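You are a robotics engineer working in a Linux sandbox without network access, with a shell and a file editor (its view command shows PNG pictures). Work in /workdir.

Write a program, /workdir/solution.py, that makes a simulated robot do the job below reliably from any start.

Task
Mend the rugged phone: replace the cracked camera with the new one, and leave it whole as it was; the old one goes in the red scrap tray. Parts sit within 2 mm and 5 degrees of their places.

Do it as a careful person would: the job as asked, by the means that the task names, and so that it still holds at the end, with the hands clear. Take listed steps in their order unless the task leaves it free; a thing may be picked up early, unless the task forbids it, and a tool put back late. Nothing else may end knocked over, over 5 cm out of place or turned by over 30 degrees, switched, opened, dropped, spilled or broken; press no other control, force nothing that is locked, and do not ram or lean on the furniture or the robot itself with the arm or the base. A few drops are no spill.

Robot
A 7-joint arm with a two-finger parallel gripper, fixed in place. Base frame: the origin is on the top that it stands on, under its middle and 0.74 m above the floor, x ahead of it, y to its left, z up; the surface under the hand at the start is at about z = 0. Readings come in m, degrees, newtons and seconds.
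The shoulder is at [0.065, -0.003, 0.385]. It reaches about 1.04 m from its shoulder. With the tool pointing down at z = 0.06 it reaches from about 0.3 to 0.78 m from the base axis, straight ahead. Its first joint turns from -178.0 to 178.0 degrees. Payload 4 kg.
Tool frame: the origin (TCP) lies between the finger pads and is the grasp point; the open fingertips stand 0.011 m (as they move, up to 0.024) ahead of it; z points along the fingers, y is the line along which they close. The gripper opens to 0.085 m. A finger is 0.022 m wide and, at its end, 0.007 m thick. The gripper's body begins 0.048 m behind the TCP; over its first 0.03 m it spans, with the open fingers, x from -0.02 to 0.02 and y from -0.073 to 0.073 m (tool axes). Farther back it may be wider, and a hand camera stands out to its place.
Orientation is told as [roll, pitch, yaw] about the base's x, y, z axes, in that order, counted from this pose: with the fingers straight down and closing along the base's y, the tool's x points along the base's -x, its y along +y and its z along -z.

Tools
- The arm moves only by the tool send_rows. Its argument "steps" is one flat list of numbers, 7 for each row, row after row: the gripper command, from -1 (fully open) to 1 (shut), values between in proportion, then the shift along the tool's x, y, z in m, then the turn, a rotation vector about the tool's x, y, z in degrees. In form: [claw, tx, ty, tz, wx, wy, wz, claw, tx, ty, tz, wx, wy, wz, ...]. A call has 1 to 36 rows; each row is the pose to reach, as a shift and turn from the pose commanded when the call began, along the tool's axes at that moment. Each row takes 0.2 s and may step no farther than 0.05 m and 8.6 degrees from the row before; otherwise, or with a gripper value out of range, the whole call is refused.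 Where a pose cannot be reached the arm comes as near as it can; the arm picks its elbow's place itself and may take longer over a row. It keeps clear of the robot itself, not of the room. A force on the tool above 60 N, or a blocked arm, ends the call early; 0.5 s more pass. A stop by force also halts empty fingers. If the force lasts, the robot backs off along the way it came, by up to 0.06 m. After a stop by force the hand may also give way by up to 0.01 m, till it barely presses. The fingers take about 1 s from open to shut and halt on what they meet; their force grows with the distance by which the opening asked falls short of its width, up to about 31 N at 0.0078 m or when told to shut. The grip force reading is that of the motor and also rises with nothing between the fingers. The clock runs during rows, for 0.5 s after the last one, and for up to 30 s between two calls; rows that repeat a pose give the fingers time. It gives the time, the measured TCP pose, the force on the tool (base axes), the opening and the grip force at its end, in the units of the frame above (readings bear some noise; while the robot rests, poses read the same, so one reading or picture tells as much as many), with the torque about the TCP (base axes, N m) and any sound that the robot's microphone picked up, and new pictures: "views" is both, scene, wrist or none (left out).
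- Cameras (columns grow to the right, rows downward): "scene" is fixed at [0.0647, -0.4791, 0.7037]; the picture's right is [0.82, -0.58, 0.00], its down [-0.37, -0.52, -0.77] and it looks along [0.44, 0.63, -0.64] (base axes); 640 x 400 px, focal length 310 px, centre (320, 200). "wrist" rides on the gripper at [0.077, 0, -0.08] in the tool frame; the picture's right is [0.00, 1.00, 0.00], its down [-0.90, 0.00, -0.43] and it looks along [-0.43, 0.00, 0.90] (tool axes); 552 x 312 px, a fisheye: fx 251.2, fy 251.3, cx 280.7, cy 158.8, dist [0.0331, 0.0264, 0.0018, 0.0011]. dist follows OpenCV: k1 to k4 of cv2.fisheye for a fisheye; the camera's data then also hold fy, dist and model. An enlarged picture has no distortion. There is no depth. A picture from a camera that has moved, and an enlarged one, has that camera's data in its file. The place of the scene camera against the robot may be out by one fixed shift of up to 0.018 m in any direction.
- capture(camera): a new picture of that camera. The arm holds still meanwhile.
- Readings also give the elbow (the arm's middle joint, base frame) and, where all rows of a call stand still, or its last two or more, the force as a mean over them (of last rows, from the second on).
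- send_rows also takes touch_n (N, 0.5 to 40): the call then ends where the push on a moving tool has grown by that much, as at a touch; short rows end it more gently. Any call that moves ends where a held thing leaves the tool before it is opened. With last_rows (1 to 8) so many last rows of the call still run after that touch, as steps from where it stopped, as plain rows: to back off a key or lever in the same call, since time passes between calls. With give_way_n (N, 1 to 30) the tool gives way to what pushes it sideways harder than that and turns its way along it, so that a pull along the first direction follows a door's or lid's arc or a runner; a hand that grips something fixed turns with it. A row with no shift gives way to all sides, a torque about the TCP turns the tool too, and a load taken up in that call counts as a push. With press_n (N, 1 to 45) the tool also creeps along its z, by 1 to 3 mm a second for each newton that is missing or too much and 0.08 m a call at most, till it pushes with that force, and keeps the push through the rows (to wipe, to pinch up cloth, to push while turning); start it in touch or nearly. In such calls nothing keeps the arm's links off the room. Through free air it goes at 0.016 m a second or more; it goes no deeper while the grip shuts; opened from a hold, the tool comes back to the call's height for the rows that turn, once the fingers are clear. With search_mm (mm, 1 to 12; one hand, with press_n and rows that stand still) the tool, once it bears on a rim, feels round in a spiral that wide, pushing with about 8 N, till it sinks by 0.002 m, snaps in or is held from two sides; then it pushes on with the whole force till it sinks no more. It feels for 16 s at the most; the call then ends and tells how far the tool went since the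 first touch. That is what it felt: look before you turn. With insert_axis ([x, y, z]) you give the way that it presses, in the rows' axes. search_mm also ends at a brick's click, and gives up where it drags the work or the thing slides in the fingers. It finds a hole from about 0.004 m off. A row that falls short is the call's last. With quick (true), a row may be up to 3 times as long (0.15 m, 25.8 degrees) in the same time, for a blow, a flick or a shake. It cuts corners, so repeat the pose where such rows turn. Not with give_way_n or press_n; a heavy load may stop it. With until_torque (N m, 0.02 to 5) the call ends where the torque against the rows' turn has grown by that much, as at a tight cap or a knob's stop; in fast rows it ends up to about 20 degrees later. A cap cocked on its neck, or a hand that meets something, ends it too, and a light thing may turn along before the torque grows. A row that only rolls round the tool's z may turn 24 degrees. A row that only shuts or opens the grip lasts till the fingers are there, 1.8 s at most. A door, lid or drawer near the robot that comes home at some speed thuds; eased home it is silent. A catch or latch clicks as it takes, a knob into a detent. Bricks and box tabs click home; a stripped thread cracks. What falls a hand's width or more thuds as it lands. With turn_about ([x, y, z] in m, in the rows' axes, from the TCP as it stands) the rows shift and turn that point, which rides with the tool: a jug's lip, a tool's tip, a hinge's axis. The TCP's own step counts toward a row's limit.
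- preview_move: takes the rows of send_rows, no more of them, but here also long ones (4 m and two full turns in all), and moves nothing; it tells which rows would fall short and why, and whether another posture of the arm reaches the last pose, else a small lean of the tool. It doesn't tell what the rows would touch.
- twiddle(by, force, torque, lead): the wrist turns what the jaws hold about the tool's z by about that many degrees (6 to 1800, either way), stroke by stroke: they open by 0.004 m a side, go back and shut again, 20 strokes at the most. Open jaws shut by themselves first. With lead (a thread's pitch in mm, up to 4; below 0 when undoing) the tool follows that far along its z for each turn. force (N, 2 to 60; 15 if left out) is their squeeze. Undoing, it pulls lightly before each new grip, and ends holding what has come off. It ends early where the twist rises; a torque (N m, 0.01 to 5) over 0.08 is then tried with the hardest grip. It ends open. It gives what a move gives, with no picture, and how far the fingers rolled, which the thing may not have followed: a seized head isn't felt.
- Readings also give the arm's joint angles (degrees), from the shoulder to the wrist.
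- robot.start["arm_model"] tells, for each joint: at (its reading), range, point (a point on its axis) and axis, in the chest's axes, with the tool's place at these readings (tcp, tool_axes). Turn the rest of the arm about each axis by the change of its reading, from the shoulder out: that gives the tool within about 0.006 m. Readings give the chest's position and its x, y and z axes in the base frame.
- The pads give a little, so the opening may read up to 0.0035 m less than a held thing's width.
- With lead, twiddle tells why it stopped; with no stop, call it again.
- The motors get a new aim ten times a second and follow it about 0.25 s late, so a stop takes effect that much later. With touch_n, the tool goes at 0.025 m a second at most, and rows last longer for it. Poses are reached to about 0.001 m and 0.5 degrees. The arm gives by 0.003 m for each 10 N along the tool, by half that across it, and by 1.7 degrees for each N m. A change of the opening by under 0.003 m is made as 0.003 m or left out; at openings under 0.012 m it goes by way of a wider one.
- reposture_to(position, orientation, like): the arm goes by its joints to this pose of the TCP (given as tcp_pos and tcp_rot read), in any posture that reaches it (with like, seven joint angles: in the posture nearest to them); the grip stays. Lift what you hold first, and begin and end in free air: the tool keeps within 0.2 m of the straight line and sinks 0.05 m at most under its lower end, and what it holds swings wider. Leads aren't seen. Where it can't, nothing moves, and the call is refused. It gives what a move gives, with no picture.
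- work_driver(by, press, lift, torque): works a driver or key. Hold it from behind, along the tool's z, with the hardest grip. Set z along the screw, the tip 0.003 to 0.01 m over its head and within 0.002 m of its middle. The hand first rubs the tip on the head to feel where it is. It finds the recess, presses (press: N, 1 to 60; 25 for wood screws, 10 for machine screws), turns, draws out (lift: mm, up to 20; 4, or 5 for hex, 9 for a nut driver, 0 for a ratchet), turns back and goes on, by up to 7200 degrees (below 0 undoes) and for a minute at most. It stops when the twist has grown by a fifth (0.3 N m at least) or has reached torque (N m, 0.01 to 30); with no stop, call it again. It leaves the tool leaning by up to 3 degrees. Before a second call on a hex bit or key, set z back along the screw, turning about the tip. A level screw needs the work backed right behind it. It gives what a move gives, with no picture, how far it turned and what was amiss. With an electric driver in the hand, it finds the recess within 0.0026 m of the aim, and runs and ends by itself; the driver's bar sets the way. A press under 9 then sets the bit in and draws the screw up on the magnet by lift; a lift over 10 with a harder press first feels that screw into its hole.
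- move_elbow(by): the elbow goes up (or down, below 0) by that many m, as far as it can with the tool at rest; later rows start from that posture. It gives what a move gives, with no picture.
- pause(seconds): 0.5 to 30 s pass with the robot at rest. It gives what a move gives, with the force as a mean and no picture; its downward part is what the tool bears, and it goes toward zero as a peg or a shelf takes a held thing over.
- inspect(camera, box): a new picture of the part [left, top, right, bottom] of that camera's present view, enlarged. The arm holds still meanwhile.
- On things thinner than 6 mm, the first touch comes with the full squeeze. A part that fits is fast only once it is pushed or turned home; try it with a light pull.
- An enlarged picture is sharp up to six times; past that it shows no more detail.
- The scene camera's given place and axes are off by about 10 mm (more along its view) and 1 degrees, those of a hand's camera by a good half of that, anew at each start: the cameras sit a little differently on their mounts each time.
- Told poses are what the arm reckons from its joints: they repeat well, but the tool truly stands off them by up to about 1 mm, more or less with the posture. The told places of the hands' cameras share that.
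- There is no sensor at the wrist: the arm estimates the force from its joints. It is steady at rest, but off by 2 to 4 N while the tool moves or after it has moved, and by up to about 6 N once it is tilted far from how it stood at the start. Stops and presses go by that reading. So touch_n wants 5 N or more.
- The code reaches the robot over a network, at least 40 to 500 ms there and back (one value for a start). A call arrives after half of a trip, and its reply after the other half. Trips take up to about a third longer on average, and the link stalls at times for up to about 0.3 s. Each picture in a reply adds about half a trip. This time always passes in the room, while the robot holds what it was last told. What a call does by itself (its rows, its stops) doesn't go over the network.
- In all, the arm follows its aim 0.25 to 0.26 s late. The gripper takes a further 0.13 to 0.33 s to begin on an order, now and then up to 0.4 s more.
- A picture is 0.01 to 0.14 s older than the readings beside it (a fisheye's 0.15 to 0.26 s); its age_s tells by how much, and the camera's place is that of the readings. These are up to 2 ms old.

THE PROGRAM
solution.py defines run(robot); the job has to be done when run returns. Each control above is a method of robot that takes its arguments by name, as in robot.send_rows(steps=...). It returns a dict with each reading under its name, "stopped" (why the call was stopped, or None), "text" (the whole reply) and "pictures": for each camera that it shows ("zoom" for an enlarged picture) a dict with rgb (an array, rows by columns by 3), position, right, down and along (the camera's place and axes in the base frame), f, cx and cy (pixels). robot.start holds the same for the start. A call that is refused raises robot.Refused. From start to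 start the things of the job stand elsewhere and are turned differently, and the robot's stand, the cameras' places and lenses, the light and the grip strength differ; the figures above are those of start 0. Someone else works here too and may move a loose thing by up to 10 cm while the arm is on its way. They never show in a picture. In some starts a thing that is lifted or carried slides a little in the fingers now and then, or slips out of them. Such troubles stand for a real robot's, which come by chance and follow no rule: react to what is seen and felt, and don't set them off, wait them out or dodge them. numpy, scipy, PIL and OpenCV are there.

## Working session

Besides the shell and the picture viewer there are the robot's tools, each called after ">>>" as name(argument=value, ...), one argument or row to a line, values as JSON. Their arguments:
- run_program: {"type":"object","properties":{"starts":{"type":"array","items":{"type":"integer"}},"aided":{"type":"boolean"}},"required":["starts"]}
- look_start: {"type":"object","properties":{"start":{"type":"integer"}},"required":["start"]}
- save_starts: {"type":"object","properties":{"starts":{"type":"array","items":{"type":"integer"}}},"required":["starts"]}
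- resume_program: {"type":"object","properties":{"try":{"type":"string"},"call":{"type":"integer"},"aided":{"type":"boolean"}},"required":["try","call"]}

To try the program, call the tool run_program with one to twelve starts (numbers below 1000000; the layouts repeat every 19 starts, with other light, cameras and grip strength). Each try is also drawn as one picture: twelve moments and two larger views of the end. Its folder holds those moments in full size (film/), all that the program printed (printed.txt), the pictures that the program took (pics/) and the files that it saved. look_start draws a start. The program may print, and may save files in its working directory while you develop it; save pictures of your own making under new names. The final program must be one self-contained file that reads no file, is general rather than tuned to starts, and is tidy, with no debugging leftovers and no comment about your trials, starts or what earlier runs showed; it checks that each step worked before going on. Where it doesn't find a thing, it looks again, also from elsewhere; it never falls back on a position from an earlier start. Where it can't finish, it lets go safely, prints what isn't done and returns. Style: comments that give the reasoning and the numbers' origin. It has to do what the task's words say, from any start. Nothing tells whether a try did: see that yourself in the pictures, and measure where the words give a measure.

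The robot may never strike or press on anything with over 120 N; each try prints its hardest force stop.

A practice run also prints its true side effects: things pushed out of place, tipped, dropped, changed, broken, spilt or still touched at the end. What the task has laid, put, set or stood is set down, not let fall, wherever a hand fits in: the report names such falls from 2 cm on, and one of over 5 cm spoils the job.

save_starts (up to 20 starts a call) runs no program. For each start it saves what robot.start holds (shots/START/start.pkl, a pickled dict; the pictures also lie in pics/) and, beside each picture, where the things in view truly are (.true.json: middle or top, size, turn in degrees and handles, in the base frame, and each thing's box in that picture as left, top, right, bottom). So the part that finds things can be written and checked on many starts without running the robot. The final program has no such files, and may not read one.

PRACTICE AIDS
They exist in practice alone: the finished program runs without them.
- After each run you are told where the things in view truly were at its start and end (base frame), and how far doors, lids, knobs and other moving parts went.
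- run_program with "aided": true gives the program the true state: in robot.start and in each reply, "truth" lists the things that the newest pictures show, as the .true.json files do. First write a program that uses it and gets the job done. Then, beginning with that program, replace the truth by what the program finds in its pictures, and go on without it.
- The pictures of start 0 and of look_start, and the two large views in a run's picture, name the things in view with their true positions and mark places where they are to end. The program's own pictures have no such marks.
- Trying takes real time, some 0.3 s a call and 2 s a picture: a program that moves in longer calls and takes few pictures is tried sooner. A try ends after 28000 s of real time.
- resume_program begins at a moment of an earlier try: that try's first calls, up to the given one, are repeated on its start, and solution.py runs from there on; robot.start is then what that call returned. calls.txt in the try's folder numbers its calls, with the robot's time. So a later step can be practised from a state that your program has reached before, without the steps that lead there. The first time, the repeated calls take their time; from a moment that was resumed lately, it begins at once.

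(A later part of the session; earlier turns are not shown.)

```bash
cd /workdir && cat build.sh && wc -l src/* && cat src/a_head.py src/b_things.py
```

```text
#!/bin/bash
cd /workdir; cat src/[a-e]_*.py > lib.py; cp lib.py solution.py
[ "$1" = final ] || cat $1 src/z_debug.py >> solution.py
python3 -c "import lib"
   76 src/a_head.py
   83 src/b_things.py
  178 src/c_sight.py
  144 src/d_arm.py
  221 src/e_job.py
   42 src/z_debug.py
  744 total
"""Replace the cracked camera of the rugged phone.

The leaflet builds the phone up as camera, guard, cover. So the cover and the
guard come off and are laid aside, the cracked camera goes into the scrap tray,
and the new camera, the guard and the cover are pushed home in that order.

The fits leave about 0.4 mm of play, and the hand camera sits several mm off
its told place. So that camera is first calibrated on the cover, and each part
is then measured in the fingers and against its seat by fitting its edges.

Units are mm, degrees and newtons. A pose is a 4 x 4 matrix in the base frame.
A thing's own frame has its origin in the middle of its foot, z up, and x along
the phone toward the camera's end. The "hand" is the tool frame turned over in
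the same way: z up, x away from the hand camera, y the line of closing.
"""

from dataclasses import dataclass

import cv2
import numpy as np
from scipy.optimize import least_squares
from scipy.spatial.transform import Rotation


class Setback(Exception):
    """A step did not work, but may on another attempt."""


class GiveUp(Exception):
    """The job cannot go on."""


# --------------------------------------------------------------------- poses

def pose(x=0.0, y=0.0, z=0.0, yaw=0.0, pitch=0.0, roll=0.0):
    out = np.eye(4)
    out[:3, :3] = Rotation.from_euler("ZYX", [yaw, pitch, roll], degrees=True).as_matrix()
    out[:3, 3] = x, y, z
    return out


def numbers(p):
    """x, y, z, yaw, pitch, roll: the inverse of pose()."""
    return np.r_[p[:3, 3], Rotation.from_matrix(p[:3, :3]).as_euler("ZYX", degrees=True)]


def between(a, b):
    """Pose b as seen from pose a."""
    return np.linalg.solve(a, b)


def carry(p, points):
    """Points given in the frame p, told in the frame that p is given in."""
    return np.asarray(points, float) @ p[:3, :3].T + p[:3, 3]


def raised(p, by):
    return pose(z=by) @ p


def heading(p):
    return np.degrees(np.arctan2(p[1, 0], p[0, 0]))


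def lean(p):
    return np.degrees(np.arccos(np.clip(p[2, 2], -1, 1)))


def wrap(angle):
    return (angle + 180) % 360 - 180


def unit(v):
    return v / np.maximum(np.linalg.norm(v, axis=-1, keepdims=True), 1e-9)


# -------------------------------------------------------------------- things
# Sizes are the things' own, measured in close-ups from several sides and, for
# the heights, by touch.

BOARD_TOP = 5.0         # the green board over the bench
PEDESTAL_TOP = 14.0     # the foam block that the new camera comes on
TRAY_FLOOR = 4.0        # over the tray's foot
PHONE_TOP = 37.0        # the shut cover, the highest thing on the board

BRIGHT, DARK = 1, -1    # how a face looks against what lies beyond its edge
UNSURE = np.nan         # a mirroring wall: its edge is of use only from behind


def edges(xy, normals, z, shade, wall):
    """Rows of x, y, z, the way off the face (2), its shade, its wall's height.

    Where a wall of the face's own colour is in view, the contrast lies at the
    wall's foot and not at its top.
    """
    return np.c_[xy, np.full(len(xy), z), normals, np.tile([shade, wall], (len(xy), 1))]


def oblong(x, length, width, z, shade, wall=0.0, corner=1.0, gap=1.5, hole=False):
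    """The straight sides of a face, or of a hole in one, about (x, 0)."""
    rows = []
    for normal, out, span in (((1, 0), length, width), ((-1, 0), length, width),
                              ((0, 1), width, length), ((0, -1), width, length)):
        half = span / 2 - corner
        along = np.linspace(-half, half, max(2, round(2 * half / gap)))
        normals = np.tile(normal, (len(along), 1))
        xy = [x, 0] + normals * out / 2 + normals[:, ::-1] * along[:, None]
        rows.append(edges(xy, -normals if hole else normals, z, shade, wall))
    return np.vstack(rows)


def lens_pair(radius, z, shade, wall=0.0, hole=False):
    """Two discs or holes, 13 mm apart as the lenses are."""
    angle = np.radians(np.arange(5, 360, 10))
    normals = np.c_[np.cos(angle), np.sin(angle)]
    return np.vstack([edges([0, y] + radius * normals, -normals if hole else normals,
                            z, shade, wall) for y in (-6.5, 6.5)])


@dataclass(frozen=True, eq=False)
class Thing:
    name: str
    size: tuple                 # along x, along y, up to the face that is matched
    edges: np.ndarray
    grain: float                # mm a pixel at which it is searched for
    period: int = 180           # the turn after which it looks the same
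    channel: tuple = (1, 0, 0)  # red: bright on the parts, dark on board and bench
    seat: tuple = None          # the place of its foot in the phone
    bite: float = 0.0           # height of the fingertips over its foot when held
    push: float = 0.0           # N that take it home, with a margin


CAMERA_EDGES = np.vstack([oblong(0, 13, 26, 5.0, BRIGHT, UNSURE, corner=1.5, gap=1),
                          lens_pair(4.65, 5.8, DARK, wall=0.6)])

# The bites keep the fingertips clear of the 1.5 mm frame round the camera and
# of the phone's body. The parts snap in at about 15, 17 and 26 N.
OLD_CAMERA = Thing("cracked camera", (13, 26, 5), CAMERA_EDGES, 0.5,
                   seat=(38, 0, 27.2), bite=2.2)
NEW_CAMERA = Thing("new camera", (13, 26, 5), CAMERA_EDGES, 0.5,
                   seat=(38, 0, 27.2), bite=2.2, push=22)
GUARD = Thing("camera guard", (20.6, 33.6, 7.2),
              np.vstack([oblong(0, 20.6, 33.6, 7.2, BRIGHT, UNSURE, corner=3, gap=1),
                         lens_pair(4.63, 7.2, BRIGHT, UNSURE, hole=True)]),
              0.5, seat=(38, 0, 27.2), bite=1.8, push=24)
COVER = Thing("cover", (122, 58, 10),
              np.vstack([oblong(0, 122, 58, 10, BRIGHT, wall=10, corner=10, gap=3)]
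                        + [oblong(x, 3.15, 38.2, 10.25, DARK, wall=0.25, gap=3)
                           for x in range(-48, 7, 9)]),     # seven black ribs
              1.0, period=360, seat=(0, 0, 27.0), bite=2.5, push=36)
# The open phone is known by its battery's white label. Its frame lies on the
# bench, under the middle of the cover.
PHONE = Thing("phone", (164, 104, 33.1), oblong(-21.05, 54.05, 38, 33.1, BRIGHT, gap=1),
              1.0, period=360)
TRAY = Thing("scrap tray", (70, 90, 20),
             oblong(0, 70, 90, 20, BRIGHT, wall=18, corner=10, gap=3),
             2.0, channel=(1, -2, 0))
```

```bash
cd /workdir && cat src/c_sight.py src/d_arm.py
```

```text
# --------------------------------------------------------------------- sight

class View:
    """A picture together with the pose of the camera that took it."""

    def __init__(self, picture, camera):
        self.picture = picture
        self.rgb = np.asarray(picture["rgb"], np.float32)
        self.camera = camera

    def project(self, points):
        p = self.picture
        v = (np.asarray(points, float) - self.camera[:3, 3]) @ self.camera[:3, :3]
        if p.get("model") == "fisheye":
            angle = np.arctan2(np.hypot(v[..., :1], v[..., 1:2]), v[..., 2:])
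            bend = 1 + sum(k * angle ** (2 * i + 2) for i, k in enumerate(p["dist"]))
            xy = unit(v[..., :2]) * angle * bend
        else:
            xy = v[..., :2] / np.maximum(v[..., 2:], 1.0)
        # The told centre counts from the first pixel's corner, not its middle.
        return xy * [p["f"], p.get("fy", p["f"])] + [p["cx"] - 0.5, p["cy"] - 0.5]

    def shows(self, pixels):
        return np.all((pixels > 3) & (pixels < np.array(self.rgb.shape[1::-1]) - 4), axis=-1)

    def grey(self, thing):
        mixed = np.maximum(self.rgb @ np.float32(thing.channel), 0)
        return cv2.GaussianBlur(mixed, (0, 0), 0.8)

    def colour(self, points):
        return np.median(sample(self.rgb, self.project(points)[None])[0], axis=0)


def told_camera(picture):
    out = pose(*np.multiply(picture["position"], 1000))
    axes = np.column_stack([picture["right"], picture["down"], picture["along"]])
    out[:3, :3] = Rotation.from_matrix(axes).as_matrix()
    return out


def sample(image, pixels):
    return cv2.remap(image, np.clip(pixels, -9, 9999).astype(np.float32), None, cv2.INTER_CUBIC)


def grid(frame, radius, grain):
    """Points of a frame's xy plane; rows go along x and columns along y."""
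    steps = np.arange(-round(radius / grain), round(radius / grain) + 1) * grain
    return carry(frame, np.stack(np.meshgrid(steps, steps, [0], indexing="ij"), -1)[:, :, 0])


def visible_edges(thing, eye):
    """Edge points that show from eye (thing's frame), and their ways bright to dark."""
    points = thing.edges[:, :3].copy()
    normals = np.c_[thing.edges[:, 3:5], np.zeros(len(points))]
    facing = np.sum((eye - points) * normals, axis=1) > 0
    points[facing, 2] -= thing.edges[facing, 6]
    keep = np.isfinite(points[:, 2])
    return points[keep], (normals * thing.edges[:, 5:6])[keep]


def match(view, thing, guess, radius, swing, count=3):
    """The likeliest poses within radius and swing of guess, in guess's plane.

    The picture is redrawn as from straight above, and the directions of its
    gradients, which do not depend on the light, are compared with the edges'.
    """
    grain, top = thing.grain, thing.size[2]
    eye = between(guess, view.camera)[:3, 3]
    points, normals = visible_edges(thing, eye)
    points = eye + (points - eye) * (top - eye[2]) / (points[:, 2:] - eye[2])
    half = int(np.hypot(points[:, 0], points[:, 1]).max() / grain) + 2
    pixels = view.project(grid(guess @ pose(z=top), radius + half * grain, grain / 2))
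    plan = cv2.GaussianBlur(sample(view.grey(thing), pixels), (0, 0), 1.6)[::2, ::2]
    seen = cv2.erode(view.shows(pixels)[::2, ::2].astype(np.uint8), np.ones((5, 5)))
    slope = -np.dstack(np.gradient(plan)) * seen[..., None]
    slope /= np.linalg.norm(slope, axis=2, keepdims=True) + 4    # 4 grey levels: noise

    step = np.degrees(2.5 / half)   # moves the outermost edge by 2.5 pixels
    swing = min(swing, thing.period / 2)
    yaws = np.linspace(-swing, swing, 2 * int(np.ceil(swing / step)) + 1)
    best = best_yaw = -1.0
    for yaw in yaws:
        turn = pose(yaw=yaw)
        cells = np.round(carry(turn, points)[:, :2] / grain).astype(int) + half
        stencil = np.zeros((2 * half + 1, 2 * half + 1, 2), np.float32)
        np.add.at(stencil, tuple(cells.T), carry(turn, normals)[:, :2] / len(points))
        score = cv2.matchTemplate(slope, stencil, cv2.TM_CCORR)
        best_yaw, best = np.where(score > best, yaw, best_yaw), np.maximum(score, best)

    found, middle = [], len(best) // 2
    while len(found) < count and best.max() > 0.2:
        i, j = np.unravel_index(best.argmax(), best.shape)
        found.append(guess @ pose((i - middle) * grain, (j - middle) * grain, 0, best_yaw[i, j]))
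        cv2.circle(best, (int(j), int(i)), 6, -1, -1)
    return found


def trace(view, grey, points, normals, reach):
    """Seek each edge within reach pixels: where, which way, and whether it is there."""
    pixels = view.project(points)
    along = unit(view.project(points + 0.1 * np.cross([0, 0, 1], normals)) - pixels)
    across = along[:, ::-1] * [1, -1]
    across *= np.sign(np.sum((view.project(points + 0.1 * normals) - pixels) * across, 1))[:, None]
    steps = np.arange(-np.ceil(reach), np.ceil(reach) + 0.1, 0.5)
    profile = sample(grey, pixels[:, None] + steps[:, None] * across[:, None])
    fall = profile[:, :-2] - profile[:, 2:]
    peak = 1 + np.argmax((fall * np.exp(-0.5 * (steps[1:-1] / reach) ** 2))[:, 1:-1], axis=1)
    a, b, c = (fall[np.arange(len(peak)), peak + i] for i in (-1, 0, 1))
    shift = steps[peak + 1] + np.clip((a - c) / np.minimum(a - 2 * b + c, -1e-6), -1, 1) / 4
    clear = (b > 3) & (b >= a) & (b >= c) & view.shows(pixels)
    return pixels + shift[:, None] * across, across, clear


def fit(view, thing, guess, slack):
    """Draw a thing's edges onto the picture's: its pose and the share that agree.

    slack is the doubt in the guess's height (mm) and lean (degrees). A seventh
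    unknown takes up that bright faces look a fraction of a pixel too large.
    """
    grey = view.grey(thing)
    points, normals = visible_edges(thing, between(guess, view.camera)[:3, 3])
    scale = view.picture["f"] / between(view.camera, guess)[2, 3]    # pixels a mm
    doubt = np.array([10, 10, slack[0], 10, slack[1], slack[1], 0.1])
    usual = np.array([0, 0, 0, 0, 0, 0, 0.35])
    x = usual.copy()
    for grains in (2.5, 1.5, 1.0, 0.5, 0.5):
        reach = max(3.0, grains * thing.grain * scale)
        now = guess @ pose(*x[:6])
        found, across, clear = trace(view, grey, carry(now, points), normals @ now[:3, :3].T, reach)

        def miss(x):
            drawn = view.project(carry(guess @ pose(*x[:6]), points))
            return np.sum((drawn - found) * across, axis=1) + x[6]

        slopes = np.column_stack([(miss(x + d) - miss(x)) * 100 for d in np.eye(7) / 100])
        for _ in range(4):
            error = miss(x)
            weighted = slopes.T * (clear / (1 + (5 * error / reach) ** 2))
            x -= np.linalg.solve(weighted @ slopes + np.diag(doubt ** -2.0),
                                 weighted @ error + (x - usual) / doubt ** 2)
    agree = clear & (np.abs(miss(x)) < max(1.0, 0.3 * thing.grain * scale))
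    return guess @ pose(*x[:6]), agree.mean()


def has_its_colours(view, thing, where):
    """Tell apart things whose outlines are alike."""
    def colour(xy):
        return view.colour(carry(where, np.c_[xy, np.full(len(xy), thing.size[2])])) + 1

    if thing in (OLD_CAMERA, NEW_CAMERA, GUARD):
        face = colour([(x, 0) for x in range(-5, 6)])
        yellow = face[2] < 0.42 * face[0]
        if thing is GUARD:
            return yellow
        ring = colour(lens_pair(3.9, 0, DARK)[:, :2])
        return not yellow and (ring[2] > 1.3 * ring[0]) == (thing is NEW_CAMERA)
    return True


def is_green(rgb):
    red, green, blue = np.moveaxis(rgb, -1, 0)
    return (green > 1.15 * red) & (green > 1.15 * blue) & (green > 20)


def board_in(view):
    """The area and middle of the largest green patch within the arm's reach."""
    points = grid(pose(z=BOARD_TOP), 950, 5)
    green = is_green(sample(cv2.GaussianBlur(view.rgb, (0, 0), 1), view.project(points)))
    green &= np.hypot(points[..., 0], points[..., 1]) < 950
    green = cv2.morphologyEx(green.astype(np.uint8), cv2.MORPH_OPEN, np.ones((3, 3)))
    # The phone cuts the board in two; closing by 150 mm joins the halves.
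    count, labels = cv2.connectedComponents(
        cv2.morphologyEx(green, cv2.MORPH_CLOSE, np.ones((31, 31))))
    patches = [points[(labels == i) & (green > 0)] for i in range(1, count)]
    patch = max(patches, key=len, default=[])
    return (25 * len(patch), patch.mean(axis=0)) if len(patch) else (0, None)


# ----------------------------------------------------------------------- arm

FULL_OPENING = 85.0
FINGER_WIDTH, FINGER_THICKNESS = 22.0, 7.0
TO_TOOL = np.array([-1, 1, -1])     # hand axes to tool axes


def tip_length(opening):
    """From the TCP down to the fingertips, which swing on 57 mm links.

    The offsets make it 11 mm when open and 24 mm when shut, as specified.
    """
    return np.sqrt(57.15 ** 2 - (opening / 2 - 5.7) ** 2) - 32.9


class Arm:
    """Moves and pictures in mm and in the hand's frame."""

    def __init__(self, robot):
        self.robot = robot
        self.reading = robot.start
        self.opening = FULL_OPENING     # as asked for; 0 is the full squeeze
        self.sounds = ""
        self.sag = 0.0                  # told height minus true height
        self.mount = np.eye(4)          # true hand camera as seen from the told one
        self.lens = robot.start["pictures"]["wrist"]
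        self.stalk = between(self.hand, told_camera(self.lens))
        model = robot.start["arm_model"]
        joints = 1000 * np.add(model["point"], robot.start["chest position"])
        self.shoulder = np.r_[joints[0, :2], joints[1, 2]]
        self.span = np.linalg.norm(np.diff(joints[1::2], axis=0), axis=1).sum()
        self.hand_length = 1000 * np.linalg.norm(np.subtract(model["tcp"], model["point"][5]))

    @property
    def hand(self):
        x, y, z = np.multiply(self.reading["tcp_pos"], 1000)
        return pose(x, y, z - self.sag, *self.reading["tcp_rot"][::-1])

    @property
    def width(self):
        return 1000 * self.reading["grip_width"]

    def bearing(self, p):
        x, y = p[:2, 3] - self.shoulder[:2]
        return np.degrees(np.arctan2(y, x))

    def wrist_roll(self, hand):
        """The last joint's angle at this pose, with the elbow straight up."""
        return wrap(180 + heading(hand) - self.bearing(hand))

    def reaches(self, hand):
        """Whether the wrist gets there with the elbow still bent by some 15 degrees."""
        wrist = carry(hand, [0, 0, self.hand_length])
        return np.linalg.norm(wrist - self.shoulder) < self.span - 7

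    def drawn_in(self, hand):
        """The pose, shifted toward the robot as far as it takes to reach it."""
        inward = pose(*2 * unit(self.shoulder[:2] - hand[:2, 3]))
        while not self.reaches(hand):
            hand = inward @ hand
        return hand

    def follow(self, path, **options):
        """Run through poses; True if the call was stopped on the way.

        Rows count from the commanded pose but are reckoned from the measured
        one, so each call also takes out the error that the last one left.
        """
        rows = []
        for hand in path:
            step = between(self.hand, hand)
            turn = Rotation.from_matrix(step[:3, :3]).as_rotvec(degrees=True)
            rows += [1 - 2 * self.opening / FULL_OPENING,
                     *(TO_TOOL * step[:3, 3] / 1000), *(TO_TOOL * turn)]
        self.reading = self.robot.send_rows(steps=[float(v) for v in rows], **options)
        self.sounds += f" {self.reading.get('heard', '')}"
        stopped = self.reading["stopped"] or ""
        if "left the tool" in stopped:
            raise Setback("the part slipped out of the fingers")
        if "out of reach" in self.reading["text"]:
            raise Setback("a pose was out of reach")
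        if stopped and "touch_n" not in options:
            raise Setback(f"the arm was {stopped}")
        return bool(stopped)

    def line(self, goal, stride):
        """Poses from here to goal, turning the way round that the wrist can."""
        start = numbers(self.hand)
        change = numbers(goal) - start
        change[3] = wrap(change[3])
        roll = self.reading["joint angles"][6]
        roll += wrap(self.wrist_roll(self.hand) - roll)
        roll += change[3] - wrap(self.bearing(goal) - self.bearing(self.hand))
        if abs(roll) > 195:     # up to there the arm makes do by swinging its elbow
            change[3] -= np.sign(roll) * 360
        count = int(max(np.linalg.norm(change[:3]) / stride, np.linalg.norm(change[3:]) / 7.5)) + 1
        return [pose(*(start + change * (i + 1) / count)) for i in range(count)]

    def move(self, goal, stride=35):
        """Go there by stride mm a row, and rest for two rows so that pictures are true."""
        path = self.line(goal, stride) + [goal] * 2
        for i in range(0, len(path), 22):   # keeps a call's turn under 180 degrees
            self.follow(path[i:i + 22])

    def settle(self, goal, within):
        """Come down onto goal until it is met sideways to within so many mm.

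        Friction leaves the arm up to 0.5 mm off and swallows small steps, but
        repeats itself, so the same way down is gone again with a better aim.
        """
        for _ in range(6):
            self.follow([raised(goal, h) for h in (4, 4, 2, 0, 0)])
            miss = numbers(between(goal, self.hand))
            if np.abs(miss[:2]).max() < within and np.abs(miss[3:]).max() < within + 0.05:
                break

    def feel(self, depth, force=6, stride=1.0):
        """Go down until the push has grown by force; False if it never does."""
        start = self.hand
        count = min(34, int(np.ceil(depth / stride)))
        path = [raised(start, -depth * (i + 1) / count) for i in range(count)]
        return self.follow(path, touch_n=force)

    def grip(self, opening):
        if opening != self.opening:
            self.opening = min(opening, FULL_OPENING)
            self.follow([self.hand] * 2)

    def view(self, picture):
        return View(picture, raised(told_camera(picture), -self.sag) @ self.mount)

    def wide_view(self):
        return self.view(self.robot.capture(camera="wrist")["pictures"]["wrist"])

    def close_view(self, points):
        """An enlarged picture from the hand camera that takes in these points."""
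        whole = View(self.lens, self.hand @ self.stalk @ self.mount)
        pixels, size = whole.project(points), np.array(whole.rgb.shape[1::-1])
        low = np.clip(pixels.min(axis=0), 0, size - 40)
        high = np.clip(pixels.max(axis=0), low + 40, size)
        reply = self.robot.inspect(camera="wrist", box=[int(v) for v in (*low, *high)])
        return self.view(reply["pictures"]["zoom"])
```

```bash
cd /workdir && cat src/e_job.py src/z_debug.py; cat mont.py
```

```text
# ----------------------------------------------------------------------- job

CARRY_HEIGHT = PHONE_TOP + 8    # of a carried part's foot, and of empty fingertips
HIGH = 300.0                    # a TCP height that clears the 265 mm leaflets
FLAT, LOOSE = (0.5, 0.2), (4.0, 5.0)    # slack of a fit: known support, or not
GOOD_FIT = 0.6
ATTEMPTS = 5


def box_round(thing, where, margin):
    """Corners that take in a thing's edges with a margin."""
    low, high = thing.edges[:, :2].min(axis=0) - margin, thing.edges[:, :2].max(axis=0) + margin
    return carry(where, [(x, y, thing.size[2]) for x in (low[0], 0, high[0])
                         for y in (low[1], 0, high[1])])


class Repair:
    def __init__(self, robot):
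        self.arm = Arm(robot)
        self.where = {}         # each thing's pose when last seen
        self.held = None
        self.in_hand = None     # the held part's pose in the hand's frame

    # ---- looking

    def stand_over(self, place, height, yaw=None):
        """Put the TCP at this height so that place shows clear of the fingers."""
        yaw = heading(self.where[PHONE]) if yaw is None else yaw
        # The camera is 77 mm behind and 80 mm over the TCP; aim 18 degrees ahead of it.
        ahead = 77 - (height + 80 - place[2]) * np.tan(np.radians(18))
        self.travel(self.arm.drawn_in(pose(place[0], place[1], height, yaw) @ pose(ahead)))

    def recognise(self, view, thing, guess, radius, swing, slack):
        fits = [fit(view, thing, p, slack) for p in match(view, thing, guess, radius, swing)]
        fits = [f for f in fits if f[1] > GOOD_FIT and has_its_colours(view, thing, f[0])]
        return max(fits, key=lambda f: f[1])[0] if fits else None

    def spot(self, thing, guess, radius=8, swing=10, slack=LOOSE):
        """Look for a thing near guess from where the hand is; None if it is not there."""
        view = self.arm.close_view(box_round(thing, guess, radius))
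        found = self.recognise(view, thing, guess, radius, swing, slack)
        if found is not None:
            self.where[thing] = found
        return found

    def find(self, thing):
        """Measure a thing from close by: where it was last, else all round."""
        last = self.where[thing]
        self.stand_over(last[:3, 3], 130 if thing in (COVER, TRAY) else 80)
        found = self.spot(thing, last, 20, 180)
        if found is None:
            raise GiveUp(f"the {thing.name} is nowhere to be seen")
        return found

    def find_phone(self):
        """Find the shut phone by the green board and then by the cover."""
        arm = self.arm
        views = [View(p, told_camera(p)) for p in arm.robot.start["pictures"].values()]
        arm.move(raised(arm.hand, max(0, HIGH - arm.hand[2, 3])))
        for bearing in (None, None, 0, 40, 80, -40, -80):
            if bearing is not None:
                arm.move(pose(*arm.shoulder[:2], HIGH, bearing) @ pose(480, yaw=-60))
                views = [arm.wide_view()]
            area, middle = max(map(board_in, views), key=lambda board: board[0])
            if area < 4000:     # a twentieth of the board
                continue
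            self.stand_over(middle, HIGH, arm.bearing(pose(*middle)) - 60)
            views = [arm.wide_view()]
            area, middle = board_in(views[0])
            if area and self.spot(COVER, pose(*middle[:2], COVER.seat[2]), 90, 180) is not None:
                self.where[PHONE] = pose(*self.where[COVER][:2, 3], 0, heading(self.where[COVER]))
                return
        raise GiveUp("the phone is nowhere to be seen")

    def calibrate(self):
        """Find how the hand camera sits: the cover must look the same from all sides."""
        arm, sightings = self.arm, []

        def solve():
            def misfit(x):
                cover = pose(x[6], x[7], COVER.seat[2] + arm.sag, x[8])
                errors = [numbers(between(cover, told @ pose(*x[:6]) @ seen)) / 0.15
                          for told, seen in sightings]
                return np.r_[np.ravel(errors), x[:3] / 6, x[3:6] / 0.6]     # the specified doubt

            x = least_squares(misfit, np.r_[np.zeros(6), numbers(self.where[PHONE])[[0, 1, 3]]]).x
            arm.mount = pose(*x[:6])
            self.where[PHONE] = pose(x[6], x[7], 0, x[8])
            self.where[COVER] = self.seat(COVER)

        # Turns show the camera's place on the hand, shifts the way it points.
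        for x, y, z, yaw in ((-20, 0, 170, 0), (0, -30, 100, -80), (-10, -10, 85, -160),
                             (0, -60, 85, 0), (15, 0, 80, 0)):
            arm.move(arm.drawn_in(self.where[PHONE] @ pose(x, y, z, yaw)))
            view = arm.close_view(box_round(COVER, self.seat(COVER), 22))
            for rise in (0, -8, 8):
                cover = self.recognise(view, COVER, raised(self.seat(COVER), rise), 30, 6, LOOSE)
                if cover is not None:
                    sightings.append((told_camera(view.picture), between(view.camera, cover)))
                    solve()
                    break
        if len(sightings) < 4:
            raise Setback("the cover did not show from enough sides")

        # A light touch on the cover ties all heights to the fingertips.
        arm.grip(20)
        arm.move(self.where[PHONE] @ pose(20, 0, PHONE_TOP + tip_length(20) + 6))
        touched = arm.feel(14)
        sag = arm.hand[2, 3] - tip_length(arm.width) - PHONE_TOP
        arm.move(raised(arm.hand, 15))
        if not touched or abs(sag) > 3:
            raise Setback("the cover was not felt where it was seen")
        arm.sag += sag
        solve()

    def seat(self, part):
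        return self.where[PHONE] @ pose(*part.seat)

    # ---- handling

    def travel(self, goal):
        """Go to goal: up, across at a height that clears the board's things, and down."""
        arm = self.arm
        clear = CARRY_HEIGHT + (-self.in_hand[2, 3] if self.held else tip_length(0))
        stride = 20 if self.held else 35
        if arm.hand[2, 3] < clear - 2:
            arm.move(raised(arm.hand, clear - arm.hand[2, 3]), 10)
        if goal[2, 3] < clear - 2:
            arm.move(raised(goal, clear - goal[2, 3]), stride)
            stride = 10
        arm.move(goal, stride)

    def pick(self, part):
        arm = self.arm
        arm.grip(FULL_OPENING)
        where = self.find(part)
        width = part.size[1]
        grasp = pose(*where[:3, 3], heading(where)) @ pose(z=part.bite + tip_length(width))
        self.travel(raised(grasp, 22))
        arm.grip(width + 10)
        where = self.spot(part, where)
        if where is None:
            raise Setback(f"the {part.name} is no longer where it was")
        grasp = pose(*where[:3, 3], heading(where)) @ pose(z=part.bite + tip_length(width))
        if arm.follow(arm.line(grasp, 3), touch_n=8):
            raise Setback("the fingers met something")
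        arm.settle(grasp, 0.4)
        arm.grip(0)
        if abs(arm.width - width) > 2:
            raise Setback("bad grip")
        self.held, self.in_hand = part, between(arm.hand, where)
        arm.move(raised(arm.hand, 12), 1.5)
        self.check_hold()

    def check_hold(self):
        found = self.spot(self.held, self.arm.hand @ self.in_hand, 6, 0)
        if found is None:
            raise Setback("not in hand")
        self.in_hand = between(self.arm.hand, found)

    def hand_for(self, place):
        return place @ np.linalg.inv(self.in_hand)

    def let_go(self):
        self.where[self.held] = self.arm.hand @ self.in_hand
        self.held = None
        self.arm.grip(self.arm.width + 8)
        self.arm.move(raised(self.arm.hand, 22), 8)

    def set_down(self, place):
        self.travel(raised(self.hand_for(place), 8))
        self.check_hold()
        self.arm.feel(16)
        self.let_go()

    def insert(self, part):
        arm = self.arm
        aside = pose(y=-65) if part is COVER else pose()
        self.travel(raised(self.hand_for(self.seat(part) @ aside), CARRY_HEIGHT - part.seat[2]))
        if self.spot(PHONE, self.where[PHONE], slack=FLAT) is None:
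            raise Setback("phone moved")
        self.travel(raised(self.hand_for(self.seat(part)), 10))
        self.check_hold()
        arm.settle(raised(self.hand_for(self.seat(part)), 8), 0.3)
        arm.settle(raised(self.hand_for(self.seat(part)), 4 if part is COVER else 2.5), 0.15)
        arm.feel(10, 5)
        self.spot(part, arm.hand @ self.in_hand, 6, 0)
        arm.feel(20, min(part.push, 24) if part is not COVER else 10)
        self.let_go()
        self.spot(part, self.seat(part))
        if part is COVER:
            arm.grip(25)
            arm.move(self.seat(part) @ pose(z=part.size[2] + tip_length(25) + 5))
            arm.feel(30, part.push)
            arm.move(raised(arm.hand, 20))
            arm.grip(FULL_OPENING)
            self.spot(part, self.seat(part))

    def mend(self):
        self.find_phone()
        self.calibrate()
        phone = self.where[PHONE]
        self.where[GUARD] = self.seat(GUARD)
        self.where[OLD_CAMERA] = self.seat(OLD_CAMERA)
        self.where[NEW_CAMERA] = phone @ pose(45, 105, PEDESTAL_TOP)
        self.where[TRAY] = phone @ pose(40, -150, BOARD_TOP)
        self.pick(COVER)
        self.set_down(phone @ pose(-170, 0, 0))
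        self.pick(GUARD)
        self.set_down(phone @ pose(-45, -110, BOARD_TOP))
        self.find(TRAY)
        self.pick(OLD_CAMERA)
        self.set_down(phone @ pose(40, -150, 9))
        for part in (NEW_CAMERA, GUARD, COVER):
            self.pick(part)
            self.insert(part)
        self.arm.move(raised(self.arm.hand, 80))


def run(robot):
    Repair(robot).mend()


# ---- development hooks (not part of the final program)
import pickle as _pk, time as _time, builtins as _b, traceback as _tb
_LOG=open('log.txt','w'); _S={'n':0,'job':None}; _REC=[]; _FITS=[]
def _log(*a): _b.print(*a,file=_LOG,flush=True)
def print(*a): _b.print(*a); _log('PRINT',*a)
def _f(v,n=1): return '['+' '.join(f'{x:.{n}f}' for x in v)+']'
def _rel(p):
    j=_S['job']; return numbers(between(j.where[PHONE],p)) if j and PHONE in j.where else numbers(p)
class _Spy:
    def __init__(s,r): s._r=r; s.start=r.start; s.Refused=r.Refused
    def __getattr__(s,name):
        def call(**kw):
            rep=getattr(s._r,name)(**kw); _S['n']+=1
            if 'truth' in rep: _S['truth']=rep['truth']
            if 'tcp_pos' in rep:
                j=_S['job']; h=pose(*(np.array(rep['tcp_pos'])*1e3-[0,0,j.arm.sag]),*rep['tcp_rot'][::-1])
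                _log(_S['n'],name[:4],len(kw.get('steps',[]))//7,{k:v for k,v in kw.items() if k!='steps'} or '','t',rep['t'],_f(_rel(h)),'F',rep['ft_force'],'w',round(rep['grip_width']*1e3,1),'j4,7',rep['joint angles'][3],rep['joint angles'][6],(rep['stopped'] or '')[:48],'HEARD '+rep['heard'] if rep.get('heard') else '','REACH' if 'out of reach' in rep['text'] else '')
            return rep
        return call
_fit=fit
def fit(view,thing,guess,slack,*a,**k):
    r=_fit(view,thing,guess,slack,*a,**k); _FITS.append((_S['n'],thing.name,view.camera,guess,slack,r[0],r[1])); _S.setdefault('q',[]).append(round(float(r[1]),2)); return r
def _wrap(name):
    f=getattr(Repair,name)
    def g(self,*a,**k):
        _S['job']=self
        if name=='recognise':
            _S['q']=[]; t=_time.process_time(); r=f(self,*a,**k)
            _log(_S['n'],'   see',a[1].name,_S['q'],None if r is None else _f(_rel(r),2),'hand '+_f(numbers(between(self.arm.hand,r)),2) if r is not None and self.held is a[1] else '','abs '+_f(numbers(r),2) if r is not None and a[1] is PHONE else '',f'{_time.process_time()-t:.1f}s'); return r
        _log('==',name,*[x.name for x in a if isinstance(x,Thing)]); r=f(self,*a,**k)
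        if name=='calibrate': _log('mount',_f(numbers(self.arm.mount),2),'sag',round(self.arm.sag,2),'phone',_f(numbers(self.where[PHONE]),2))
        return r
    setattr(Repair,name,g)
for _n in 'recognise find_phone calibrate pick set_down insert find free_place press_home scrap search let_go regrip'.split():
    if hasattr(Repair,_n): _wrap(_n)
_run=run
def run(robot):
    try: _run(_Spy(robot))
    except Exception: _log(_tb.format_exc()); raise
    finally: _pk.dump(_FITS,open('fits.pkl','wb'))
import cv2,glob,numpy as np,sys
def mont(ims,cols=4,size=None,out='v/a.png',labels=None):
    if size: ims=[cv2.resize(i,(size,int(size*i.shape[0]/i.shape[1])),interpolation=cv2.INTER_AREA) for i in ims]
    h=max(i.shape[0] for i in ims); w=max(i.shape[1] for i in ims)
    cols=min(cols,len(ims))
    rows=-(-len(ims)//cols); M=np.zeros((rows*h,cols*w,3),np.uint8)
    for k,i in enumerate(ims):
        if i.ndim==2: i=cv2.cvtColor(i,cv2.COLOR_GRAY2BGR)
        M[k//cols*h:k//cols*h+i.shape[0],k%cols*w:k%cols*w+i.shape[1]]=i
        if labels: cv2.putText(M,labels[k],(k%cols*w+3,k//cols*h+14),0,0.45,(0,255,255),1)
    cv2.imwrite(out,M)
if __name__=='__main__':
    fs=sys.argv[3:]
    mont([cv2.imread(f) for f in fs],int(sys.argv[1]),int(sys.argv[2]),labels=[f.replace('runs/','').replace('pics/','')[:-4] for f in fs])
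```

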